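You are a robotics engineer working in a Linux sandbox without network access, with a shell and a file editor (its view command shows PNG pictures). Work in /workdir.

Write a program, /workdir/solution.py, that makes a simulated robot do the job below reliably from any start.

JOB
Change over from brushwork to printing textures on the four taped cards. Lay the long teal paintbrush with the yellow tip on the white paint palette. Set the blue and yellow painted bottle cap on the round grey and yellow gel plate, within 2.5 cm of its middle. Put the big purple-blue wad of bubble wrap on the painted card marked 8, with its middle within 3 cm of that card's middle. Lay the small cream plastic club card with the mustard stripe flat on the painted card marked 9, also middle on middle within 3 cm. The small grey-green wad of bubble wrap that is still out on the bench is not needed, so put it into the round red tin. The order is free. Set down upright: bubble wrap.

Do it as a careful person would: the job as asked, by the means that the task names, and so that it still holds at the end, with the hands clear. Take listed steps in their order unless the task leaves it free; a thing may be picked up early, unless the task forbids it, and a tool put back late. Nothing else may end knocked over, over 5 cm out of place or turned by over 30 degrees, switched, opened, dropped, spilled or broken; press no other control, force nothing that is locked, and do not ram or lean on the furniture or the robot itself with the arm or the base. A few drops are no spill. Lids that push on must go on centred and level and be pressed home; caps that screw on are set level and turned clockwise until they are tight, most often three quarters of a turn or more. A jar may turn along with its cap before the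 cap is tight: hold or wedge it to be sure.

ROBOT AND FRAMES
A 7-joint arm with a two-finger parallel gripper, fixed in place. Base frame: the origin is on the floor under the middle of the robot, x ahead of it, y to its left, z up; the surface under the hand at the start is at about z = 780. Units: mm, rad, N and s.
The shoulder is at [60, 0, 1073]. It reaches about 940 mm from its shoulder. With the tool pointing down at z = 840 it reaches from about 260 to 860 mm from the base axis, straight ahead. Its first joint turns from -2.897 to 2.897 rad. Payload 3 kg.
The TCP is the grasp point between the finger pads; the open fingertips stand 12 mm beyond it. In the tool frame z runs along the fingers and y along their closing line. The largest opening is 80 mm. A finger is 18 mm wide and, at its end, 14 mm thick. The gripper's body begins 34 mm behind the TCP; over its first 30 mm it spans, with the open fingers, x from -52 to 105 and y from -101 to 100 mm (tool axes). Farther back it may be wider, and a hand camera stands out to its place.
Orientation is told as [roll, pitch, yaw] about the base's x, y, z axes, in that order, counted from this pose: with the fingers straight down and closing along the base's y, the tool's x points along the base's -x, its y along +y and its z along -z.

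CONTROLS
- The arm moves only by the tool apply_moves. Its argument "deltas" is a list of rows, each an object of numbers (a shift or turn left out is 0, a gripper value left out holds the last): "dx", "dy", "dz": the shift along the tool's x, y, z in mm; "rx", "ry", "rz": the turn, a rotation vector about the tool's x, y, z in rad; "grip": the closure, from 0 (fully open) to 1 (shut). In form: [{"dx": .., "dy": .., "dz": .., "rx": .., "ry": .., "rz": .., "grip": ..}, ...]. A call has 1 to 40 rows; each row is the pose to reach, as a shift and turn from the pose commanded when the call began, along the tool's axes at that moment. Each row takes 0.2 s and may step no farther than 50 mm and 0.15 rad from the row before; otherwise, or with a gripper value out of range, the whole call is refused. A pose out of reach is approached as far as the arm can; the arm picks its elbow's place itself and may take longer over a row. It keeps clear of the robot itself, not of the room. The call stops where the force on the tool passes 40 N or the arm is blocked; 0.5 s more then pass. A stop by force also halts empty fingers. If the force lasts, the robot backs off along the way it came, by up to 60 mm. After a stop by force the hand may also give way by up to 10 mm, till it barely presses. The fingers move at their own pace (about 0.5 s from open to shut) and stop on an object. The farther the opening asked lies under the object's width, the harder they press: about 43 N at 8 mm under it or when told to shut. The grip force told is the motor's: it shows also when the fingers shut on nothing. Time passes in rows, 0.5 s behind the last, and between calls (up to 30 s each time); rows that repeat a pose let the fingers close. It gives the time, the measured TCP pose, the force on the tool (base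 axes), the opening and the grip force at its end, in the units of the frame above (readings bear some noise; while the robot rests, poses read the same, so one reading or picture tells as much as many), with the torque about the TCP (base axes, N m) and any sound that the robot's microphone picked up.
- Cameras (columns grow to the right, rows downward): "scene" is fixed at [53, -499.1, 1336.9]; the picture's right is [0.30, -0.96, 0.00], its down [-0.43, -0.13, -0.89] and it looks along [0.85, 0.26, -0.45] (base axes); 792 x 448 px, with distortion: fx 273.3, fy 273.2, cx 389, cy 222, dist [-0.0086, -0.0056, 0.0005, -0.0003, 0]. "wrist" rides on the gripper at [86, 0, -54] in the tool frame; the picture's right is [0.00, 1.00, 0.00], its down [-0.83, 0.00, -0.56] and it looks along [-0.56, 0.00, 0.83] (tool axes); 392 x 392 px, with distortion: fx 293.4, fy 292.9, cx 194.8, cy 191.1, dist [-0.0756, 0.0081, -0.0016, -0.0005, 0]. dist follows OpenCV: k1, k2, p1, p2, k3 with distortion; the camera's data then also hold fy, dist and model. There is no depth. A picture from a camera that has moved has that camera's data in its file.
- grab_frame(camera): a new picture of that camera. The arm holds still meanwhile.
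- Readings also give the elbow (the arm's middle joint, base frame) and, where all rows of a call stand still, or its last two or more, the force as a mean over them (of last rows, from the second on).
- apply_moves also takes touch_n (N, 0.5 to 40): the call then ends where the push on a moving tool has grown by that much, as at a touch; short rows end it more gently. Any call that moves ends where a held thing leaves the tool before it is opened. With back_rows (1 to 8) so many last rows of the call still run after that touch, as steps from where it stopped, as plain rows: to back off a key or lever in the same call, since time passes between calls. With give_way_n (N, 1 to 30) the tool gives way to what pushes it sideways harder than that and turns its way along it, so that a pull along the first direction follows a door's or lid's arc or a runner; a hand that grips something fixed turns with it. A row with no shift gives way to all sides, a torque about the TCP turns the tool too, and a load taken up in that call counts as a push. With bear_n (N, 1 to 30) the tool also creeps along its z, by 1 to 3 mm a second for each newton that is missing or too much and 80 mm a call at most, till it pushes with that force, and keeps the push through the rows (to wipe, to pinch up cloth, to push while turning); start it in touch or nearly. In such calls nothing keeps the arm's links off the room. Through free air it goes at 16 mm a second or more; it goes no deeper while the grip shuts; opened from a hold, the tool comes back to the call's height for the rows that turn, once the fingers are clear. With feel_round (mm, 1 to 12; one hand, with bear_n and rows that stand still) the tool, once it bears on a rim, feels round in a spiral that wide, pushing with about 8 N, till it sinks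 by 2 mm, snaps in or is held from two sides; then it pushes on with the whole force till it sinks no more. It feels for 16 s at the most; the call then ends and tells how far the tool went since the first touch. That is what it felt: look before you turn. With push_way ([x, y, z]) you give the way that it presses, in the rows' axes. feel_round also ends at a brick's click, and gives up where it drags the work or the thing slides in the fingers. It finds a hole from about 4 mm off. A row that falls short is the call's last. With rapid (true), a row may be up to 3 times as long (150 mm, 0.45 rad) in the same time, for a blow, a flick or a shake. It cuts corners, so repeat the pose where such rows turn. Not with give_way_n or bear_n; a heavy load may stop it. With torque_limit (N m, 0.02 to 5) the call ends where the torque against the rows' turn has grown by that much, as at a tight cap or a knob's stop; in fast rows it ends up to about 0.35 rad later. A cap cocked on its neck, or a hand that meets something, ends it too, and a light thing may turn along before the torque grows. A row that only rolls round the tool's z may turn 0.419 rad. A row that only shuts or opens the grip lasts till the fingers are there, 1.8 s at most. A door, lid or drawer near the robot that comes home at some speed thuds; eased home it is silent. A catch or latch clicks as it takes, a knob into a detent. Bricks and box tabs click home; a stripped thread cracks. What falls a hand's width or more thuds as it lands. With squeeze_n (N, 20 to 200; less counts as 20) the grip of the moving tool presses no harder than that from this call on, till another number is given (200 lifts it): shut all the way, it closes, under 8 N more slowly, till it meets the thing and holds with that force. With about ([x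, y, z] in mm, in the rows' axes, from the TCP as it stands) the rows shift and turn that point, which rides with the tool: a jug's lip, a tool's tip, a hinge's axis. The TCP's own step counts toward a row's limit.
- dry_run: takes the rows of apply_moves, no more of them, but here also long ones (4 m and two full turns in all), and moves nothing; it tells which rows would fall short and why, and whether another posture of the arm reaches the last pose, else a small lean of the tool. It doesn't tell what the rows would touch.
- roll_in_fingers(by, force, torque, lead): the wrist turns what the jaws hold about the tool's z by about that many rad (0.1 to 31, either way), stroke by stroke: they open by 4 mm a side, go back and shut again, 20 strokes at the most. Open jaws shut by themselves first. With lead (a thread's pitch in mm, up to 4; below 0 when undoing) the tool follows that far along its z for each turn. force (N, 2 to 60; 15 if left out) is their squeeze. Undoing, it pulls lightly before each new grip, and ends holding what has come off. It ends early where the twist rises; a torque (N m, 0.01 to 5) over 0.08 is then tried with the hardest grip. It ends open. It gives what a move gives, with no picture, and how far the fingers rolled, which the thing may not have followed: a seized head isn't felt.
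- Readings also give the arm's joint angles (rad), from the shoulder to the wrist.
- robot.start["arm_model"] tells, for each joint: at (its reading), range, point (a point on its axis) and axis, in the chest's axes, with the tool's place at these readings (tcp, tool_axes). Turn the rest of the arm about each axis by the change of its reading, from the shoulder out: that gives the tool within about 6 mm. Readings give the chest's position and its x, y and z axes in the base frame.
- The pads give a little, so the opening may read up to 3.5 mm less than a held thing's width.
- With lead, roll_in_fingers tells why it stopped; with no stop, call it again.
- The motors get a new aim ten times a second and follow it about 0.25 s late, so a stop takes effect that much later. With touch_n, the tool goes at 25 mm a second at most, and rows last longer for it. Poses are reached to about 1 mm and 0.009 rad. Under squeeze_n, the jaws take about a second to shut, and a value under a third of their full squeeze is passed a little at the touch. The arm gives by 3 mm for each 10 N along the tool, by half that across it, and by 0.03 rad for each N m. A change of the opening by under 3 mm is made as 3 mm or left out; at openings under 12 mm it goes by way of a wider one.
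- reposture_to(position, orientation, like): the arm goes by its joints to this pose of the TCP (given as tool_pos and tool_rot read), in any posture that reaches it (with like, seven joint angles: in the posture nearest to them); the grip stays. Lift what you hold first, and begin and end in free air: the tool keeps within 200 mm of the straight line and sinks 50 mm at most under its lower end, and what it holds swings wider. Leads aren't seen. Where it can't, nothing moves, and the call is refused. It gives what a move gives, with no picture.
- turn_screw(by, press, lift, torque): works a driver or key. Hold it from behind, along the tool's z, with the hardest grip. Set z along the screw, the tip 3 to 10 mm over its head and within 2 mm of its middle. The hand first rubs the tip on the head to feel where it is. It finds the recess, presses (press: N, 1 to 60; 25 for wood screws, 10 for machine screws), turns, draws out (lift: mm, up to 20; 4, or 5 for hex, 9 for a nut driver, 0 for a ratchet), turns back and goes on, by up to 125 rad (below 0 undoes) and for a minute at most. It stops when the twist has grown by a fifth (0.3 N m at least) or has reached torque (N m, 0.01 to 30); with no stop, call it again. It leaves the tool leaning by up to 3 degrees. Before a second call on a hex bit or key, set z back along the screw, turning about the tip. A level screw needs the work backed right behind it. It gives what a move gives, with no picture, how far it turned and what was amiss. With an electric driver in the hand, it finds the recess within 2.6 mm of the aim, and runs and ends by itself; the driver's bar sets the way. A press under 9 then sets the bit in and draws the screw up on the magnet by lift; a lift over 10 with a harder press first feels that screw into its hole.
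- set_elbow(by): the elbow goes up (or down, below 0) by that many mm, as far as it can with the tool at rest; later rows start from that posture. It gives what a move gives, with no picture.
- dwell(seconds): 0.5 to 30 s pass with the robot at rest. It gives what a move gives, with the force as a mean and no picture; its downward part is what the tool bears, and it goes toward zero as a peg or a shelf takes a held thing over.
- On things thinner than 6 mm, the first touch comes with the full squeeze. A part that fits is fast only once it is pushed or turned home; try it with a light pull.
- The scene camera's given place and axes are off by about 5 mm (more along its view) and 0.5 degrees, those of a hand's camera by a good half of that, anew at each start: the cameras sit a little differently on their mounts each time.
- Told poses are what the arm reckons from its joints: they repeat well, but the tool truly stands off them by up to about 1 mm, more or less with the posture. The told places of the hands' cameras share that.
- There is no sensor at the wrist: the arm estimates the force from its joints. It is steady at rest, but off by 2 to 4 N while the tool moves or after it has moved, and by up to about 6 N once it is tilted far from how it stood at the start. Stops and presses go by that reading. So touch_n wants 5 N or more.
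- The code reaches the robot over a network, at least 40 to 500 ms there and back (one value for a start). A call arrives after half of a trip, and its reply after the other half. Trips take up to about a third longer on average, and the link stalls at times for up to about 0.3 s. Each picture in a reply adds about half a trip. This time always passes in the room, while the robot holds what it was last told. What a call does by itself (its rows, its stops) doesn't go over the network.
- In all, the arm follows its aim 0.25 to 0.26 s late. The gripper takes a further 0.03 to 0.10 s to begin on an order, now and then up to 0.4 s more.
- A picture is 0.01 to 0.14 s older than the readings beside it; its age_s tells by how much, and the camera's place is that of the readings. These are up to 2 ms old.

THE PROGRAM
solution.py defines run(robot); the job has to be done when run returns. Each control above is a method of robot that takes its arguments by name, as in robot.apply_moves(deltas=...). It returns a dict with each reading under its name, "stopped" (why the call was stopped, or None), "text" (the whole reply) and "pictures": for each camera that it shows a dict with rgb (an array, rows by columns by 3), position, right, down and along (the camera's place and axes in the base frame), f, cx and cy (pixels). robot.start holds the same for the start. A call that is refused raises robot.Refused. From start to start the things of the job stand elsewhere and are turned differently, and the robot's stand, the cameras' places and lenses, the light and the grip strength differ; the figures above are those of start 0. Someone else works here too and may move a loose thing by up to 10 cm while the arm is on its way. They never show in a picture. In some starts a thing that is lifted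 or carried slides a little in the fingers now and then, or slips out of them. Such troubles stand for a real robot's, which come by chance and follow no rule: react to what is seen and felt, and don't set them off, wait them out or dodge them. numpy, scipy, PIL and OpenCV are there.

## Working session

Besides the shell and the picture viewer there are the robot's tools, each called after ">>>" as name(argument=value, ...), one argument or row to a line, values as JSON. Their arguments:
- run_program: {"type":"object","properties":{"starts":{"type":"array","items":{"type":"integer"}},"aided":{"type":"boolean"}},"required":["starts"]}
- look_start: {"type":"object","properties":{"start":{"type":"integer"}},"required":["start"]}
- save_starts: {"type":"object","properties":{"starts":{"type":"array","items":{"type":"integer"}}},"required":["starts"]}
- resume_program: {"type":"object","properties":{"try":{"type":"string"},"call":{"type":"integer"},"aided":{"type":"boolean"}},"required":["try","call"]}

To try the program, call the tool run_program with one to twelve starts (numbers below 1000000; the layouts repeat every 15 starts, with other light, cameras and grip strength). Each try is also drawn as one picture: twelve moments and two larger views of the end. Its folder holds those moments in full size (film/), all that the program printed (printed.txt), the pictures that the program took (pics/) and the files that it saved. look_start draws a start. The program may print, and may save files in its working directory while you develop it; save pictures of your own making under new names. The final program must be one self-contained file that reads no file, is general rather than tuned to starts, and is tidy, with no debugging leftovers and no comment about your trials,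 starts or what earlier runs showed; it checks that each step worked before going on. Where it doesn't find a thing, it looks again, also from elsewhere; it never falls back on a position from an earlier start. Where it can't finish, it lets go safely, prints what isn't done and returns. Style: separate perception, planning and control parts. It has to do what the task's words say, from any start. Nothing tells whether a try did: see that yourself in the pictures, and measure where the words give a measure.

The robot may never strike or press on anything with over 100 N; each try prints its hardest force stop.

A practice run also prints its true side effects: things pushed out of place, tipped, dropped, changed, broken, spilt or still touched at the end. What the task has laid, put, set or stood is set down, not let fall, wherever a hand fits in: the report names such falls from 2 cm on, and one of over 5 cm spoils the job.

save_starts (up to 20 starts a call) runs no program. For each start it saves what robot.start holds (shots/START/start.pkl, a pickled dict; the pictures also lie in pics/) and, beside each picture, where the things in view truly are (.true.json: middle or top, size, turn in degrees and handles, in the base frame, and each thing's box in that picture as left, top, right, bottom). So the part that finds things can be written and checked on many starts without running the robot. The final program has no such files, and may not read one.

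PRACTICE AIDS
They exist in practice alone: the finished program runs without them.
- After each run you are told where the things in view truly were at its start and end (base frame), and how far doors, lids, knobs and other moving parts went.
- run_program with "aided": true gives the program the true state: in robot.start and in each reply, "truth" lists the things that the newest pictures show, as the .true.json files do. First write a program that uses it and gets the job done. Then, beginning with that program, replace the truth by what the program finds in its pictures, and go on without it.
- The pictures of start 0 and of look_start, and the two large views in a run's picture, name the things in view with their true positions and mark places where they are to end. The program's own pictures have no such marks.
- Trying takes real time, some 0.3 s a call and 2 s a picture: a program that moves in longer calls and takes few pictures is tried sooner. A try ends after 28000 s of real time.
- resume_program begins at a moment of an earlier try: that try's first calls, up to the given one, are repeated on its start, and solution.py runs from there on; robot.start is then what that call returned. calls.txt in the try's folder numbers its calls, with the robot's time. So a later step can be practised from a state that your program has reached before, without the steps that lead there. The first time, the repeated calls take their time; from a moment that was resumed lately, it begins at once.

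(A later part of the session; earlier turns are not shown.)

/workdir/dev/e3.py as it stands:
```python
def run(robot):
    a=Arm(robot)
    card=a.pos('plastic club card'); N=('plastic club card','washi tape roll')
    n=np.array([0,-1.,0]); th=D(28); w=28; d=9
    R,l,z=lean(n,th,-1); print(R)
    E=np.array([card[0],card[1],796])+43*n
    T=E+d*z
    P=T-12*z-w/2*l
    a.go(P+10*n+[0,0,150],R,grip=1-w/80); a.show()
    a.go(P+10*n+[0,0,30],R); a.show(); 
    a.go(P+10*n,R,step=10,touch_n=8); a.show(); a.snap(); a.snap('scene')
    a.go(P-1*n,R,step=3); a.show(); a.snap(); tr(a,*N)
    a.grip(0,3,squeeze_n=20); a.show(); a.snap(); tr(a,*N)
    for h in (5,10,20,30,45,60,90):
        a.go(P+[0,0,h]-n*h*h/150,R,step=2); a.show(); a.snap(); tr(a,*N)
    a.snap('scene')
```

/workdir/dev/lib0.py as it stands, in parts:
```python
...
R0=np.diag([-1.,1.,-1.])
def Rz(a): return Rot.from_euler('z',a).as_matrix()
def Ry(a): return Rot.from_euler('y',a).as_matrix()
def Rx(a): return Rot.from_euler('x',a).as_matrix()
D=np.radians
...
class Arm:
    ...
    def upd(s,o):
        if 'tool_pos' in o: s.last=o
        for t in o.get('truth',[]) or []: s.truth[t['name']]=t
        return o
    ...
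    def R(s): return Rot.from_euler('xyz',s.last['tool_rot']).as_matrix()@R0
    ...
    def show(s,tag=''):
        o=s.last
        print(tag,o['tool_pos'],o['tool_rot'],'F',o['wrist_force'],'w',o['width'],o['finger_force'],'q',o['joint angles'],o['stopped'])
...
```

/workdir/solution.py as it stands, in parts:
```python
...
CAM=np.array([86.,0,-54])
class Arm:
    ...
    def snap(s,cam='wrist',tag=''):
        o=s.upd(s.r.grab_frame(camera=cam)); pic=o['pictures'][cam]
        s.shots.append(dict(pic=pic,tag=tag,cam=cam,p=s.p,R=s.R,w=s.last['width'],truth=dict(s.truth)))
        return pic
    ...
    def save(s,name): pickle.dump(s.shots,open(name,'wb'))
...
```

View /workdir/view/m.png

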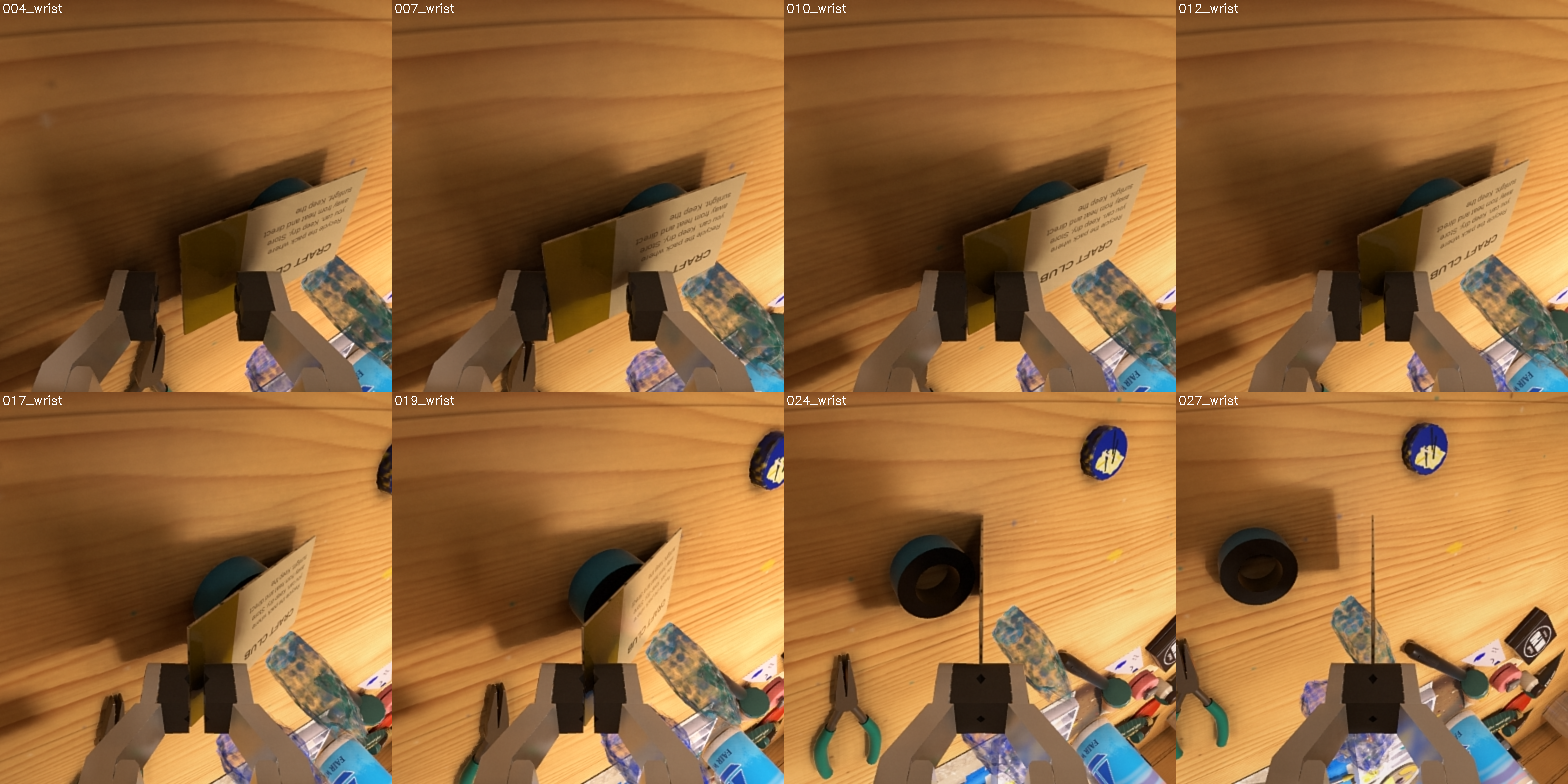

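View /workdir/runs/005_start9/film.png

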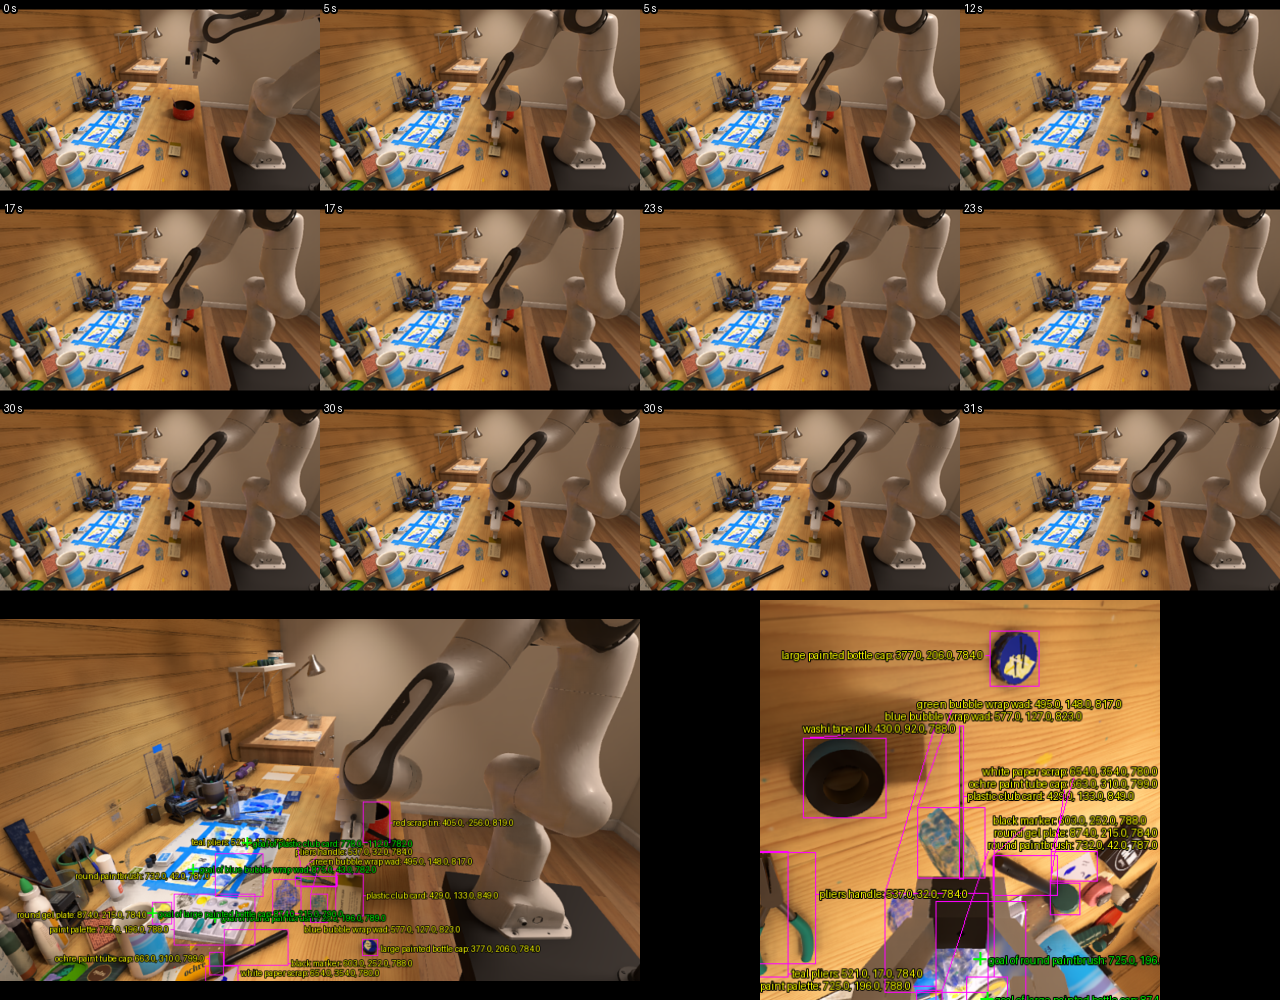

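```bash
cd /workdir
cat > dev/kin.py <<'E'
class Kinematics:
    """Forward and inverse kinematics from the arm model that the robot reports."""

    def __init__(self, start):
        model = start["arm_model"]
        chest, axes = np.array(start["chest position"]), np.array(start["chest axes"]).T
        self.zero = np.array(model["at"])
        self.low, self.high = np.array(model["range"]).T
        self.points = chest + np.array(model["point"]) @ axes.T
        self.axes = unit(np.array(model["axis"]) @ axes.T)
        self.tcp = chest + axes @ np.array(model["tcp"])
        self.tool = Rotation.from_matrix(axes @ np.array(model["tool_axes"]).T).as_matrix()
        self.shoulder = self.points[1]

    def forward(self, joints):
        """Tool places and turns, and the joints' points and axes, for rows of joint angles."""
        turn = np.tile(np.eye(3), (len(joints), 1, 1))
        shift = np.zeros((len(joints), 3))
        points, axes = [], []
        for point, axis, angle in zip(self.points, self.axes, (joints - self.zero).T):
            points.append(turn @ point + shift)
            axes.append(turn @ axis)
            turn = turn @ Rotation.from_rotvec(np.outer(angle, axis)).as_matrix()
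            shift = points[-1] - turn @ point
        return turn @ self.tcp + shift, turn @ self.tool, np.stack(points, 1), np.stack(axes, 1)

    def natural(self, places, turns):
        """Elbow-up postures that face the given poses."""
        bearing = np.arctan2(places[:, 1] - self.shoulder[1], places[:, 0] - self.shoulder[0])
        roll = bearing - np.arctan2(-turns[:, 0, 1], turns[:, 1, 1])
        middle = (self.low[6] + self.high[6]) / 2
        joints = np.tile([0.0, 0.3, 0.0, 2.0, 0.0, 1.0, 0.0], (len(places), 1))
        joints[:, 0], joints[:, 6] = bearing, middle + wrapped(roll - middle)
        return joints

    def inverse(self, places, turns, seeds=None):
        """Joint angles for many poses, and the room (rad) they leave; the room is -1 out of reach."""
        joints = self.natural(places, turns) if seeds is None else seeds.copy()
        for step in range(60):
            at, facing, points, axes = self.forward(joints)
            twist = Rotation.from_matrix(turns @ facing.transpose(0, 2, 1)).as_rotvec()
            error = np.hstack([(places - at) / 400, twist])
            jacobian = np.concatenate([np.cross(axes, at[:, None] - points) / 400, axes], 2)
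            solver = jacobian @ np.linalg.inv(jacobian.transpose(0, 2, 1) @ jacobian + 2e-4 * np.eye(6))
            wish = (np.maximum(self.low + 0.35 - joints, 0) - np.maximum(joints - self.high + 0.35, 0))
            wish[:, 2] -= 0.15 * joints[:, 2]
            wish *= 0.5 * (step < 45)
            error_left = error - np.einsum("nji,nj->ni", jacobian, wish)
            change = wish + np.einsum("nji,ni->nj", solver, error_left)
            change *= np.minimum(1, 0.3 / (np.abs(change).max(1, keepdims=True) + 1e-9))
            joints = np.clip(joints + change, self.low, self.high)
            joints[:, 3] = np.maximum(joints[:, 3], STRETCHED_ELBOW)
        room = np.minimum(joints - self.low, self.high - joints).min(1)
        room = np.minimum(room, joints[:, 3] - STRETCHED_ELBOW)
        return joints, np.where(np.abs(error).max(1) < 0.002, room, -1.0)
E
cat > dev/lib1.py <<'E'
from scipy.spatial.transform import Rotation
STRETCHED_ELBOW=0.5
def unit(v): return v/np.linalg.norm(v,axis=-1,keepdims=True)
def wrapped(a): return (a+np.pi)%(2*np.pi)-np.pi
def hand(yaw,pitch=0,roll=0): return Rz(yaw)@Ry(pitch)@Rx(roll)@R0
def swing(a,kin,p,R):
    q,room=kin.inverse(np.array([p],float),R[None])
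    print('swing',np.round(p),q.round(2),room)
    o=a.upd(a.r.reposture_to(position=[float(v) for v in p],orientation=[float(v) for v in Rot.from_matrix(R@R0.T).as_euler('xyz')],like=[float(v) for v in q[0]]))
    a.show('  ->')
    return o
E
cat dev/lib0.py dev/lib1.py dev/kin.py > dev/lib.py
cat > dev/t1.py <<'E'
from lib import *
import time
st=pickle.load(open('../shots/0/start.pkl','rb')); k=Kinematics(st)
q=np.array([[0.853, -1.726, -0.906, 2.375, -1.169, 2.135, -3.646],[0.41, 0.885, -0.417, 1.278, 0.367, 1.056, -0.049]])
print(k.forward(q)[0])
for name,p in dict(gel3=[874,315,799],gel3b=[866,302,799],gel9=[874,215,799],gel4=[824,365,799],c8=[875,143,842],near=[217,268,840],cap=[242,239,795]).items():
    b=np.arctan2(p[1],p[0]-60)
    print(name)
    for pit in (-20,-10,0,10,15,20,25,30,35):
        Rs=np.array([hand(b+D(y),D(pit)) for y in range(0,360,20)])
        t=time.time();q,room=k.inverse(np.tile(np.array(p,float),(len(Rs),1)),Rs)
        print('%4d'%pit,' '.join('%4.2f'%r if r>=0 else '  . ' for r in room))
print(time.time()-t)
E
cd dev; python3 t1.py
```

```text
[[ 300.58291544 -299.75503152 1100.05734411]
 [ 801.63410305   91.19690463  884.56255577]]
gel3
 -20   .    .    .    .    .    .    .    .    .    .    .    .    .    .    .    .    .    . 
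 -10   .    .    .    .    .    .    .    .    .    .    .    .    .    .    .    .    .    . 
   0   .    .    .    .    .    .    .    .    .    .    .    .    .    .    .    .    .    . 
  10   .    .    .    .    .    .    .    .    .    .    .    .    .    .    .    .    .    . 
  15   .    .    .    .    .    .    .    .    .    .    .    .    .    .    .    .    .    . 
  20   .    .    .    .    .    .    .    .    .    .    .    .    .    .    .    .    .    . 
  25   .    .    .    .    .    .    .    .    .  0.15   .    .    .    .    .    .    .    . 
  30   .    .    .    .    .    .    .    .  0.26 0.34 0.16   .    .    .    .    .    .    . 
  35   .    .    .    .    .    .    .  0.05 0.38 0.44 0.19   .    .    .    .    .    .    . 
gel3b
 -20 0.17 0.01   .    .    .    .    .    .    .    .    .    .    .    .    .    .    .  0.01
 -10   .    .    .    .    .    .    .    .    .    .    .    .    .    .    .    .    .    . 
   0   .    .    .    .    .    .    .    .    .    .    .    .    .    .    .    .    .    . 
  10   .    .    .    .    .    .    .    .    .    .    .    .    .    .    .    .    .    . 
  15   .    .    .    .    .    .    .    .    .    .    .    .    .    .    .    .    .    . 
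  20   .    .    .    .    .    .    .    .  0.01 0.17 0.01   .    .    .    .    .    .    . 
  25   .    .    .    .    .    .    .    .  0.31 0.38 0.19   .    .    .    .    .    .    . 
  30   .    .    .    .    .    .    .  0.22 0.44 0.49 0.21   .    .    .    .    .    .    . 
  35   .    .    .    .    .    .    .  0.33 0.50 0.51 0.23   .    .    .    .    .    .    . 
gel9
 -20 0.47 0.42 0.27   .    .    .    .    .    .    .    .    .    .    .    .    .  0.27 0.42
 -10   .    .    .    .    .    .    .    .    .    .    .    .    .    .    .    .    .    . 
   0   .    .    .    .    .    .    .    .    .    .    .    .    .    .    .    .    .    . 
  10   .    .    .    .    .    .    .    .    .    .    .    .    .    .    .    .    .    . 
  15   .    .    .    .    .    .    .    .  0.24 0.29 0.19   .    .    .    .    .    .    . 
  20   .    .    .    .    .    .    .  0.27 0.42 0.47 0.22   .    .    .    .    .    .    . 
  25   .    .    .    .    .    .    .  0.40 0.54 0.51 0.23   .    .    .    .    .    .    . 
  30   .    .    .    .    .    .  0.09 0.48 0.58 0.51 0.25   .  0.08   .    .    .    .    . 
  35   .    .    .    .    .    .  0.19 0.53 0.58 0.51 0.27   .  0.19   .    .    .    .    . 
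gel4
 -20 0.41 0.36 0.16   .    .    .    .    .    .    .    .    .    .    .    .    .  0.16 0.36
 -10   .    .    .    .    .    .    .    .    .    .    .    .    .    .    .    .    .    . 
   0   .    .    .    .    .    .    .    .    .    .    .    .    .    .    .    .    .    . 
  10   .    .    .    .    .    .    .    .    .    .    .    .    .    .    .    .    .    . 
  15   .    .    .    .    .    .    .    .  0.11 0.20 0.11   .    .    .    .    .    .    . 
  20   .    .    .    .    .    .    .  0.16 0.36 0.41 0.20   .    .    .    .    .    .    . 
  25   .    .    .    .    .    .    .  0.33 0.49 0.51 0.23   .    .    .    .    .    .    . 
  30   .    .    .    .    .    .    .  0.43 0.55 0.51 0.24   .    .    .    .    .    .    . 
  35   .    .    .    .    .    .  0.03 0.49 0.56 0.51 0.26   .  0.03   .    .    .    .    . 
c8
 -20 0.66 0.62 0.52 0.30   .    .    .    .    .    .    .    .    .    .    .  0.30 0.52 0.62
 -10 0.35 0.32 0.21   .    .    .    .    .    .    .    .    .    .    .    .    .  0.21 0.32
   0   .    .    .    .    .    .    .    .    .    .    .    .    .    .    .    .    .    . 
  10   .    .    .    .    .    .    .  0.21 0.32 0.35 0.21   .    .    .    .    .    .    . 
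  15   .    .    .    .    .    .  0.16 0.40 0.50 0.51 0.23   .  0.15   .    .    .    .    . 
  20   .    .    .    .    .    .  0.30 0.52 0.62 0.51 0.24   .  0.25   .    .    .    .    . 
  25   .    .    .    .    .    .  0.38 0.60 0.71 0.51 0.25   .  0.31   .    .    .    .    . 
  30   .    .    .    .    .    .  0.44 0.67 0.73 0.51 0.27 0.00 0.38   .    .    .    .    . 
  35   .    .    .    .    .    .  0.48 0.70 0.73 0.51 0.28   .  0.47   .    .    .    .    . 
near
 -20   .    .  0.11 0.08 0.10 0.14 0.19 0.23 0.26 0.27 0.26 0.16   .    .    .    .    .    . 
 -10   .  0.00 0.02 0.04 0.06 0.08 0.11 0.13 0.14 0.15 0.14 0.08 0.04 0.00 0.05 0.04 0.02 0.00
   0 0.04 0.04 0.04 0.04 0.04 0.04 0.04 0.04 0.04 0.04 0.04 0.05 0.04 0.04 0.04 0.04 0.04 0.04
  10 0.15 0.14 0.13 0.11 0.08 0.06 0.04 0.02 0.00   .    .  0.01 0.04 0.06 0.08 0.11 0.13 0.14
  15 0.21 0.20 0.18 0.15 0.11 0.08 0.06 0.07   .    .    .  0.00 0.06 0.08 0.11 0.15 0.18 0.20
  20 0.27 0.26 0.23 0.19 0.14 0.10 0.08 0.11   .    .    .    .  0.08 0.10 0.14 0.19 0.23 0.26
  25 0.33 0.32 0.28 0.23 0.17 0.12 0.09 0.12 0.20   .    .    .  0.09 0.12 0.17 0.23 0.28 0.32
  30 0.39 0.38 0.34 0.27 0.20 0.14 0.10 0.11 0.17   .    .    .  0.10 0.14 0.20 0.27 0.34 0.38
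  35 0.45 0.44 0.39 0.32 0.24 0.16 0.10 0.09 0.13   .    .    .  0.10 0.16 0.24 0.32 0.39 0.44
cap
 -20   .  0.27 0.21 0.17 0.16 0.17 0.20 0.22 0.24 0.25 0.24 0.22 0.13   .    .    .    .  0.11
 -10   .    .  0.19 0.15 0.13 0.12 0.12 0.13 0.13 0.13 0.13 0.13 0.12 0.06 0.00   .    .    . 
   0 0.03 0.03 0.03 0.03 0.03 0.03 0.03 0.03 0.03 0.03 0.04 0.07 0.05 0.03 0.03 0.03 0.03 0.03
  10 0.13 0.13 0.13 0.12 0.12 0.13 0.15 0.19   .    .    .    .  0.15 0.13 0.12 0.12 0.13 0.13
  15 0.19 0.19 0.17 0.16 0.15 0.15 0.17 0.22 0.29   .    .    .  0.17 0.15 0.15 0.16 0.17 0.19
  20 0.25 0.24 0.22 0.19 0.17 0.16 0.17 0.21 0.27   .    .    .  0.17 0.16 0.17 0.19 0.22 0.24
  25 0.31 0.30 0.27 0.23 0.20 0.17 0.17 0.19 0.23   .    .    .  0.17 0.17 0.20 0.23 0.27 0.30
  30 0.37 0.36 0.33 0.28 0.22 0.18 0.16 0.17 0.19   .    .    .  0.16 0.18 0.22 0.28 0.33 0.36
  35 0.43 0.42 0.38 0.32 0.25 0.20 0.16 0.14 0.14   .    .    .  0.16 0.20 0.25 0.32 0.38 0.42
0.017391204833984375
```

```bash
cd /workdir; cat > dev/e4.py <<'E'
def run(robot):
    a=Arm(robot); kin=Kinematics(robot.start)
    def view(x,y,z,yaw,pitch=34.2):
        R=hand(yaw,D(pitch)); swing(a,kin,np.array([x,y,z])-R@CAM,R); a.snap()
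    for y in (-200,0,200,400,580): view(330,y,1200,np.arctan2(y,270)*0.5)
    for y in (420,210,0,-200): view(500,y,1200,0)
    for y in (0,300): view(480,y,1150,0,0)
    for y in (-150,50,250,450): view(660,y,1200,np.pi+np.arctan2(y,600))
    for y in (400,200,0): view(810,y,1200,np.pi+np.arctan2(y,750))
    a.snap('scene')
    a.save('survey.pkl')
E
cat dev/lib.py dev/e4.py > solution.py
```

```text
(no output)
```

>>> run_program(
  starts=[3,5],
  aided=true,
)

```text
start 3: the program crashed; ended at 10 s after 9 calls; force stops 0; side effects: none; picture: runs/006_start3/film.png
truly, at the start (base frame, mm): round paintbrush middle [732.0, 142.0, 787.0], turned 75.0 degrees; paint palette middle [725.0, 297.0, 788.0], turned -89.0 degrees; large painted bottle cap middle [429.0, 357.0, 784.0], turned 125.0 degrees; round gel plate middle [874.0, 315.0, 784.0], turned -90.0 degrees; blue bubble wrap wad middle [329.0, 130.0, 823.0], turned 117.0 degrees; number 8 card top [875.0, 143.0, 782.0], turned -90.0 degrees; green bubble wrap wad middle [505.0, 506.0, 817.0], turned 141.0 degrees; red scrap tin middle [386.0, -90.0, 819.0], turned 83.0 degrees; plastic club card middle [430.0, 187.0, 797.0], turned -90.0 degrees; number 9 card top [778.0, -12.0, 782.0], turned -90.0 degrees; purple stencil middle [379.0, -36.0, 845.0], turned 99.0 degrees; teal pliers middle [521.0, 117.0, 784.0], turned -105.0 degrees; pliers handle middle [537.0, 132.0, 784.0], turned to 4.4 degrees (shut 0.0, open 40.0)
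truly, at the end (base frame, mm): paint palette middle [725.0, 297.0, 788.0], turned -89.0 degrees; large painted bottle cap middle [429.0, 357.0, 784.0], turned 125.0 degrees; round gel plate middle [874.0, 315.0, 784.0], turned -90.0 degrees; blue bubble wrap wad middle [329.0, 130.0, 823.0], turned 117.0 degrees; green bubble wrap wad middle [505.0, 506.0, 817.0], turned 141.0 degrees; red scrap tin middle [386.0, -90.0, 819.0], turned 83.0 degrees; plastic club card middle [430.0, 187.0, 797.0], turned -90.0 degrees; black marker middle [603.0, 352.0, 788.0], turned -137.0 degrees; ochre paint tube cap middle [663.0, 410.0, 799.0], turned 118.0 degrees; black ink pad lid middle [643.0, 526.0, 794.0], turned -138.0 degrees; white paper scrap middle [654.0, 454.0, 780.0], its own corners [[620.0, 459.0, 780.0], [628.0, 394.0, 780.0], [683.0, 470.0, 780.0], [683.0, 497.0, 780.0]], 100% lying open; black ink pad middle [643.0, 526.0, 787.0], turned -138.0 degrees
truly, parts that move: pliers handle turns from 0 (shut) to 40 (open) degrees: 4.4 at the start, 4.4 to 4.4 on the way, 4.4 at the end
swing [ 369. -213. 1107.] [[-0.54 -0.17  0.    2.14 -0.12  1.76 -0.2 ]] [0.90112031]
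  -> [368.3, -213.0, 1107.0] [0.0, 0.595, -0.321] F [-0.8, 0.9, 0.6] w 79.9 0.0 q [-0.515, -0.171, -0.017, 2.136, -0.122, 1.759, -0.197] None
swing [ 371.    0. 1107.] [[-0.   -0.35  0.    2.32 -0.    1.78 -0.  ]] [0.71978305]
  -> [370.5, -0.0, 1107.4] [0.0, 0.595, 0.002] F [-2.4, -0.7, 0.3] w 79.9 0.0 q [0.002, -0.356, -0.002, 2.318, 0.0, 1.775, 0.0] None
swing [ 369.  213. 1107.] [[ 0.53 -0.17 -0.    2.14  0.12  1.76  0.2 ]] [0.90057255]
  -> [368.9, 213.2, 1107.3] [-0.003, 0.597, 0.314] F [-1.6, -0.7, -0.6] w 79.9 0.0 q [0.511, -0.168, 0.021, 2.133, 0.124, 1.761, 0.202] None
swing [ 366.  419. 1107.] [[0.85 0.25 0.   1.61 0.21 1.83 0.36]] [1.11361032]
  -> [366.2, 419.6, 1106.8] [-0.002, 0.595, 0.485] F [-1.4, -0.7, 1.2] w 79.9 0.1 q [0.822, 0.255, 0.035, 1.613, 0.202, 1.831, 0.368] None
swing [ 364.  602. 1107.] [[1.42 1.73 2.86 2.01 2.86 3.06 0.63]] [-1.]
Traceback (most recent call last):
  File "solution.py", line 134, in run
    for y in (-200,0,200,400,580): view(330,y,1200,np.arctan2(y,270)*0.5)
                                   ~~~~^^^^^^^^^^^^^^^^^^^^^^^^^^^^^^^^^^
  File "solution.py", line 133, in view
    R=hand(yaw,D(pitch)); swing(a,kin,np.array([x,y,z])-R@CAM,R); a.snap()
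                          ~~~~~^^^^^^^^^^^^^^^^^^^^^^^^^^^^^^^^^
  File "solution.py", line 72, in swing
    o=a.upd(a.r.reposture_to(position=[float(v) for v in p],orientation=[float(v) for v in Rot.from_matrix(R@R0.T).as_euler('xyz')],like=[float(v) for v in q[0]]))
            ~~~~~~~~~~~~~~~~^^^^^^^^^^^^^^^^^^^^^^^^^^^^^^^^^^^^^^^^^^^^^^^^^^^^^^^^^^^^^^^^^^^^^^^^^^^^^^^^^^^^^^^^^^^^^^^^^^^^^^^^^^^^^^^^^^^^^^^^^^^^^^^^^^^^^^
Refused: it found no way there; nothing moved

start 5: the program crashed; ended at 8 s after 9 calls; force stops 0; side effects: none; picture: runs/006_start5/film.png
truly, at the start (base frame, mm): round paintbrush middle [682.0, 92.0, 787.0], turned 75.0 degrees; paint palette middle [675.0, 247.0, 788.0], turned -89.0 degrees; large painted bottle cap middle [388.0, 75.0, 784.0], turned -82.0 degrees; round gel plate middle [824.0, 265.0, 784.0], turned -90.0 degrees; blue bubble wrap wad middle [428.0, 163.0, 823.0], turned -88.0 degrees; number 8 card top [825.0, 93.0, 782.0], turned -90.0 degrees; green bubble wrap wad middle [338.0, 375.0, 817.0], turned -140.0 degrees; red scrap tin middle [485.0, -193.0, 819.0], turned -166.0 degrees; plastic club card middle [367.0, 139.0, 797.0], turned -83.0 degrees; number 9 card top [728.0, -62.0, 782.0], turned -90.0 degrees; black marker middle [553.0, 302.0, 788.0], turned -137.0 degrees; ochre paint tube cap middle [613.0, 360.0, 799.0], turned 118.0 degrees; washi tape roll middle [380.0, 150.0, 788.0], turned -90.0 degrees; pliers handle middle [493.0, 86.0, 784.0], turned to 4.3 degrees (shut 0.0, open 40.0); white paper scrap middle [604.0, 404.0, 780.0], its own corners [[570.0, 409.0, 780.0], [578.0, 344.0, 780.0], [633.0, 420.0, 780.0], [633.0, 447.0, 780.0]], 100% lying open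; ochre paint tube middle [657.0, 384.0, 791.0], turned 118.0 degrees
truly, at the end (base frame, mm): round paintbrush middle [682.0, 92.0, 787.0], turned 75.0 degrees; paint palette middle [675.0, 247.0, 788.0], turned -89.0 degrees; large painted bottle cap middle [388.0, 75.0, 784.0], turned -82.0 degrees; round gel plate middle [824.0, 265.0, 784.0], turned -90.0 degrees; blue bubble wrap wad middle [428.0, 163.0, 823.0], turned -88.0 degrees; number 8 card top [825.0, 93.0, 782.0], turned -90.0 degrees; green bubble wrap wad middle [338.0, 375.0, 817.0], turned -140.0 degrees; red scrap tin middle [485.0, -193.0, 819.0], turned -166.0 degrees; plastic club card middle [367.0, 139.0, 797.0], turned -83.0 degrees; number 9 card top [728.0, -62.0, 782.0], turned -90.0 degrees; black marker middle [553.0, 302.0, 788.0], turned -137.0 degrees; black ink pad lid middle [593.0, 476.0, 794.0], turned -138.0 degrees; black ink pad middle [593.0, 476.0, 787.0], turned -138.0 degrees; ochre paint tube cap middle [613.0, 360.0, 799.0], turned 118.0 degrees; white paper scrap middle [604.0, 404.0, 780.0], its own corners [[570.0, 409.0, 780.0], [578.0, 344.0, 780.0], [633.0, 420.0, 780.0], [633.0, 447.0, 780.0]], 100% lying open; washi tape roll middle [380.0, 150.0, 788.0], turned -90.0 degrees
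truly, parts that move: pliers handle turns from 0 (shut) to 40 (open) degrees: 4.3 at the start, 4.3 to 4.3 on the way, 4.3 at the end
swing [ 369. -213. 1107.] [[-0.54 -0.17  0.    2.14 -0.12  1.76 -0.2 ]] [0.90143748]
  -> [368.4, -212.6, 1107.5] [0.002, 0.595, -0.321] F [1.8, 1.8, 0.1] w 79.9 0.1 q [-0.489, -0.171, -0.042, 2.136, -0.124, 1.761, -0.194] None
swing [ 371.    0. 1107.] [[-0.   -0.35  0.    2.32 -0.    1.78 -0.  ]] [0.72026239]
  -> [370.4, 0.1, 1107.4] [-0.004, 0.599, 0.002] F [0.8, 0.2, 1.4] w 79.9 0.0 q [-0.005, -0.354, 0.007, 2.316, -0.002, 1.778, -0.002] None
swing [ 369.  213. 1107.] [[ 0.54 -0.17 -0.    2.14  0.12  1.76  0.2 ]] [0.90116706]
  -> [368.8, 213.2, 1107.1] [0.002, 0.6, 0.319] F [2.9, -0.5, 0.7] w 79.9 0.0 q [0.524, -0.166, 0.007, 2.133, 0.124, 1.763, 0.199] None
swing [ 366.  419. 1107.] [[0.85 0.25 0.   1.61 0.21 1.83 0.36]] [1.1129453]
  -> [365.7, 419.6, 1106.6] [0.002, 0.599, 0.489] F [1.0, 0.1, -0.6] w 79.9 0.1 q [0.805, 0.257, 0.052, 1.611, 0.201, 1.833, 0.368] None
swing [ 364.  602. 1107.] [[1.42 1.73 2.86 2.01 2.86 3.06 0.63]] [-1.]
Traceback (most recent call last):
  File "solution.py", line 134, in run
    for y in (-200,0,200,400,580): view(330,y,1200,np.arctan2(y,270)*0.5)
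                                   ~~~~^^^^^^^^^^^^^^^^^^^^^^^^^^^^^^^^^^
  File "solution.py", line 133, in view
    R=hand(yaw,D(pitch)); swing(a,kin,np.array([x,y,z])-R@CAM,R); a.snap()
                          ~~~~~^^^^^^^^^^^^^^^^^^^^^^^^^^^^^^^^^
  File "solution.py", line 72, in swing
    o=a.upd(a.r.reposture_to(position=[float(v) for v in p],orientation=[float(v) for v in Rot.from_matrix(R@R0.T).as_euler('xyz')],like=[float(v) for v in q[0]]))
            ~~~~~~~~~~~~~~~~^^^^^^^^^^^^^^^^^^^^^^^^^^^^^^^^^^^^^^^^^^^^^^^^^^^^^^^^^^^^^^^^^^^^^^^^^^^^^^^^^^^^^^^^^^^^^^^^^^^^^^^^^^^^^^^^^^^^^^^^^^^^^^^^^^^^^^
Refused: it found no way there; nothing moved
```

```bash
cd /workdir; cat >> dev/lib1.py <<'E'
_log=None
def print(*x):
    global _log
    if _log is None: _log=open('log.txt','w')
    _log.write(' '.join(str(v) for v in x)+'\n'); _log.flush()
def view(a,kin,target,dist,yaws=range(-180,180,20),pitches=(34.2,24,14,0)):
    c=[(D(y),D(p)) for y in yaws for p in pitches]
    Rs=np.array([hand(*k) for k in c]); look=Rs@np.array([-0.56,0,0.83])
    ps=np.array(target)-dist*look-Rs@CAM
    q,room=kin.inverse(ps,Rs)
    cost=np.abs(q-a.last['joint angles']).max(1)*0.1+np.array([0.6-k[1] for k in c])+10*(room<0.15)
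    i=cost.argmin(); swing(a,kin,ps[i],Rs[i]); return a.snap()
E
cat dev/lib0.py dev/lib1.py dev/kin.py > dev/lib.py
cat > dev/e4.py <<'E'
def run(robot):
    a=Arm(robot); kin=Kinematics(robot.start)
    for y in (-200,0,200,400,580): view(a,kin,[330,y,780],420,range(-60,61,10))
    for y in (420,210,0,-200): view(a,kin,[500,y,780],420,range(-60,61,10))
    for y in (0,300): view(a,kin,[730,y,780],440,[0],[0])
    for y in (450,250,50,-150): view(a,kin,[660,y,780],420,range(140,230,10))
    for y in (0,200,400): view(a,kin,[810,y,780],420,range(140,230,10))
    a.save('survey.pkl')
E
cat dev/lib.py dev/e4.py > solution.py
```

```text
(no output)
```

>>> run_program(
  starts=[3,5,7],
  aided=true,
)

```text
start 3: the program ran to its end; ended at 43 s after 36 calls; force stops 0; side effects: none; picture: runs/007_start3/film.png
truly, at the start (base frame, mm): round paintbrush middle [732.0, 142.0, 787.0], turned 75.0 degrees; paint palette middle [725.0, 297.0, 788.0], turned -89.0 degrees; large painted bottle cap middle [429.0, 357.0, 784.0], turned 125.0 degrees; round gel plate middle [874.0, 315.0, 784.0], turned -90.0 degrees; blue bubble wrap wad middle [329.0, 130.0, 823.0], turned 117.0 degrees; number 8 card top [875.0, 143.0, 782.0], turned -90.0 degrees; green bubble wrap wad middle [505.0, 506.0, 817.0], turned 141.0 degrees; red scrap tin middle [386.0, -90.0, 819.0], turned 83.0 degrees; plastic club card middle [430.0, 187.0, 797.0], turned -90.0 degrees; number 9 card top [778.0, -12.0, 782.0], turned -90.0 degrees; purple stencil middle [379.0, -36.0, 845.0], turned 99.0 degrees; teal pliers middle [521.0, 117.0, 784.0], turned -105.0 degrees; pliers handle middle [537.0, 132.0, 784.0], turned to 4.4 degrees (shut 0.0, open 40.0)
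truly, at the end (base frame, mm): round paintbrush middle [732.0, 142.0, 787.0], turned 75.0 degrees; paint palette middle [725.0, 297.0, 788.0], turned -89.0 degrees; large painted bottle cap middle [429.0, 357.0, 784.0], turned 125.0 degrees; round gel plate middle [874.0, 315.0, 784.0], turned -90.0 degrees; blue bubble wrap wad middle [329.0, 130.0, 823.0], turned 117.0 degrees; number 8 card top [875.0, 143.0, 782.0], turned -90.0 degrees; green bubble wrap wad middle [505.0, 506.0, 817.0], turned 141.0 degrees; red scrap tin middle [386.0, -90.0, 819.0], turned 83.0 degrees; plastic club card middle [430.0, 187.0, 797.0], turned -90.0 degrees; number 9 card top [778.0, -12.0, 782.0], turned -90.0 degrees; water mug middle [821.0, 418.0, 843.0], turned -10.0 degrees; white glue bottle cap middle [1028.0, 425.0, 936.0], turned -25.0 degrees; punch button middle [712.0, 493.0, 808.0], slid to -0.0 (shut 0.0, open 4.0); ochre paint tube middle [707.0, 434.0, 791.0], turned 118.0 degrees; ochre paint tube cap middle [663.0, 410.0, 799.0], turned 118.0 degrees; glue stick cap middle [1000.0, 283.0, 888.0], turned -33.0 degrees
truly, parts that move: pliers handle turns from 0 (shut) to 40 (open) degrees: 4.4 at the start, 4.4 to 4.4 on the way, 4.4 at the end; punch button slides from 0 (shut) to 4 (open) mm: -0 at the start, -0 to -0 on the way, -0 at the end; water mister pump slides from 0 (shut) to 6 (open) mm: -0 at the start, -0 to -0 on the way, -0 at the end

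start 5: the program ran to its end; ended at 36 s after 36 calls; force stops 0; side effects: none; picture: runs/007_start5/film.png
truly, at the start (base frame, mm): round paintbrush middle [682.0, 92.0, 787.0], turned 75.0 degrees; paint palette middle [675.0, 247.0, 788.0], turned -89.0 degrees; large painted bottle cap middle [388.0, 75.0, 784.0], turned -82.0 degrees; round gel plate middle [824.0, 265.0, 784.0], turned -90.0 degrees; blue bubble wrap wad middle [428.0, 163.0, 823.0], turned -88.0 degrees; number 8 card top [825.0, 93.0, 782.0], turned -90.0 degrees; green bubble wrap wad middle [338.0, 375.0, 817.0], turned -140.0 degrees; red scrap tin middle [485.0, -193.0, 819.0], turned -166.0 degrees; plastic club card middle [367.0, 139.0, 797.0], turned -83.0 degrees; number 9 card top [728.0, -62.0, 782.0], turned -90.0 degrees; black marker middle [553.0, 302.0, 788.0], turned -137.0 degrees; ochre paint tube cap middle [613.0, 360.0, 799.0], turned 118.0 degrees; washi tape roll middle [380.0, 150.0, 788.0], turned -90.0 degrees; pliers handle middle [493.0, 86.0, 784.0], turned to 4.3 degrees (shut 0.0, open 40.0); white paper scrap middle [604.0, 404.0, 780.0], its own corners [[570.0, 409.0, 780.0], [578.0, 344.0, 780.0], [633.0, 420.0, 780.0], [633.0, 447.0, 780.0]], 100% lying open; ochre paint tube middle [657.0, 384.0, 791.0], turned 118.0 degrees
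truly, at the end (base frame, mm): round paintbrush middle [682.0, 92.0, 787.0], turned 75.0 degrees; paint palette middle [675.0, 247.0, 788.0], turned -89.0 degrees; large painted bottle cap middle [388.0, 75.0, 784.0], turned -82.0 degrees; round gel plate middle [824.0, 265.0, 784.0], turned -90.0 degrees; blue bubble wrap wad middle [428.0, 163.0, 823.0], turned -88.0 degrees; number 8 card top [825.0, 93.0, 782.0], turned -90.0 degrees; green bubble wrap wad middle [338.0, 375.0, 817.0], turned -140.0 degrees; red scrap tin middle [485.0, -193.0, 819.0], turned -166.0 degrees; plastic club card middle [367.0, 139.0, 797.0], turned -83.0 degrees; number 9 card top [728.0, -62.0, 782.0], turned -90.0 degrees; fabric glue bottle cap middle [940.0, 500.0, 960.0], turned -16.0 degrees; white glue bottle cap middle [978.0, 375.0, 936.0], turned -25.0 degrees; water mug middle [771.0, 368.0, 843.0], turned -10.0 degrees; craft glue bottle cap middle [970.0, 447.0, 912.0], turned -21.0 degrees; small ink bottle cap middle [873.0, 491.0, 844.0], turned -8.0 degrees; glue stick cap middle [950.0, 233.0, 888.0], turned -33.0 degrees
truly, parts that move: pliers handle turns from 0 (shut) to 40 (open) degrees: 4.3 at the start, 4.3 to 4.3 on the way, 4.3 at the end; punch button slides from 0 (shut) to 4 (open) mm: -0 at the start, -0 to -0 on the way, -0 at the end; water mister pump slides from 0 (shut) to 6 (open) mm: -0 at the start, -0 to -0 on the way, -0 at the end

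start 7: the program ran to its end; ended at 43 s after 36 calls; force stops 0; side effects: none; picture: runs/007_start7/film.png
truly, at the start (base frame, mm): round paintbrush middle [632.0, 242.0, 787.0], turned 75.0 degrees; paint palette middle [625.0, 396.0, 788.0], turned -89.0 degrees; large painted bottle cap middle [364.0, 501.0, 784.0], turned -18.0 degrees; round gel plate middle [774.0, 415.0, 784.0], turned -90.0 degrees; blue bubble wrap wad middle [458.0, 301.0, 823.0], turned -36.0 degrees; number 8 card top [775.0, 243.0, 782.0], turned -90.0 degrees; green bubble wrap wad middle [227.0, 312.0, 817.0], turned -39.0 degrees; red scrap tin middle [298.0, 137.0, 819.0], turned 94.0 degrees; plastic club card middle [330.0, 287.0, 797.0], turned -90.0 degrees; number 9 card top [678.0, 88.0, 782.0], turned -90.0 degrees; purple stencil middle [280.0, 188.0, 845.0], turned 111.0 degrees; teal pliers middle [421.0, 217.0, 784.0], turned -105.0 degrees; pliers handle middle [437.0, 232.0, 784.0], turned to 4.4 degrees (shut 0.0, open 40.0); grey bubble wrap wad middle [257.0, 129.0, 821.0], turned 100.0 degrees; bottom tape strip middle [638.0, 163.0, 783.0], turned -90.0 degrees; black marker middle [503.0, 452.0, 788.0], turned -137.0 degrees
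truly, at the end (base frame, mm): round paintbrush middle [632.0, 242.0, 787.0], turned 75.0 degrees; paint palette middle [625.0, 396.0, 788.0], turned -89.0 degrees; large painted bottle cap middle [364.0, 501.0, 784.0], turned -18.0 degrees; round gel plate middle [774.0, 415.0, 784.0], turned -90.0 degrees; blue bubble wrap wad middle [458.0, 301.0, 823.0], turned -36.0 degrees; number 8 card top [775.0, 243.0, 782.0], turned -90.0 degrees; green bubble wrap wad middle [227.0, 312.0, 817.0], turned -39.0 degrees; red scrap tin middle [298.0, 137.0, 819.0], turned 94.0 degrees; plastic club card middle [330.0, 287.0, 797.0], turned -90.0 degrees; number 9 card top [678.0, 88.0, 782.0], turned -90.0 degrees; glue stick cap middle [900.0, 383.0, 888.0], turned -33.0 degrees; white glue bottle cap middle [928.0, 525.0, 936.0], turned -25.0 degrees; glue stick middle [900.0, 383.0, 835.0], turned -33.0 degrees; water mug middle [721.0, 518.0, 843.0], turned -10.0 degrees; steel tear ruler middle [999.0, 481.0, 914.0], turned 78.0 degrees; date stamp handle middle [937.0, 479.0, 847.0], slid to -0.0 (shut 0.0, open 12.0)
truly, parts that move: pliers handle turns from 0 (shut) to 40 (open) degrees: 4.4 at the start, 4.4 to 4.4 on the way, 4.4 at the end; punch button slides from 0 (shut) to 4 (open) mm: -0 at the start, -0 to -0 on the way, -0 at the end; water mister pump slides from 0 (shut) to 6 (open) mm: -0 at the start, -0 to -0 on the way, -0 at the end; front art card turns from 0 (shut) to -138 (open) degrees: 0 at the start, 0 to 0 on the way, 0 at the end; date stamp handle slides from 0 (shut) to 12 (open) mm: -0 at the start, -0 to -0 on the way, -0 at the end
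```

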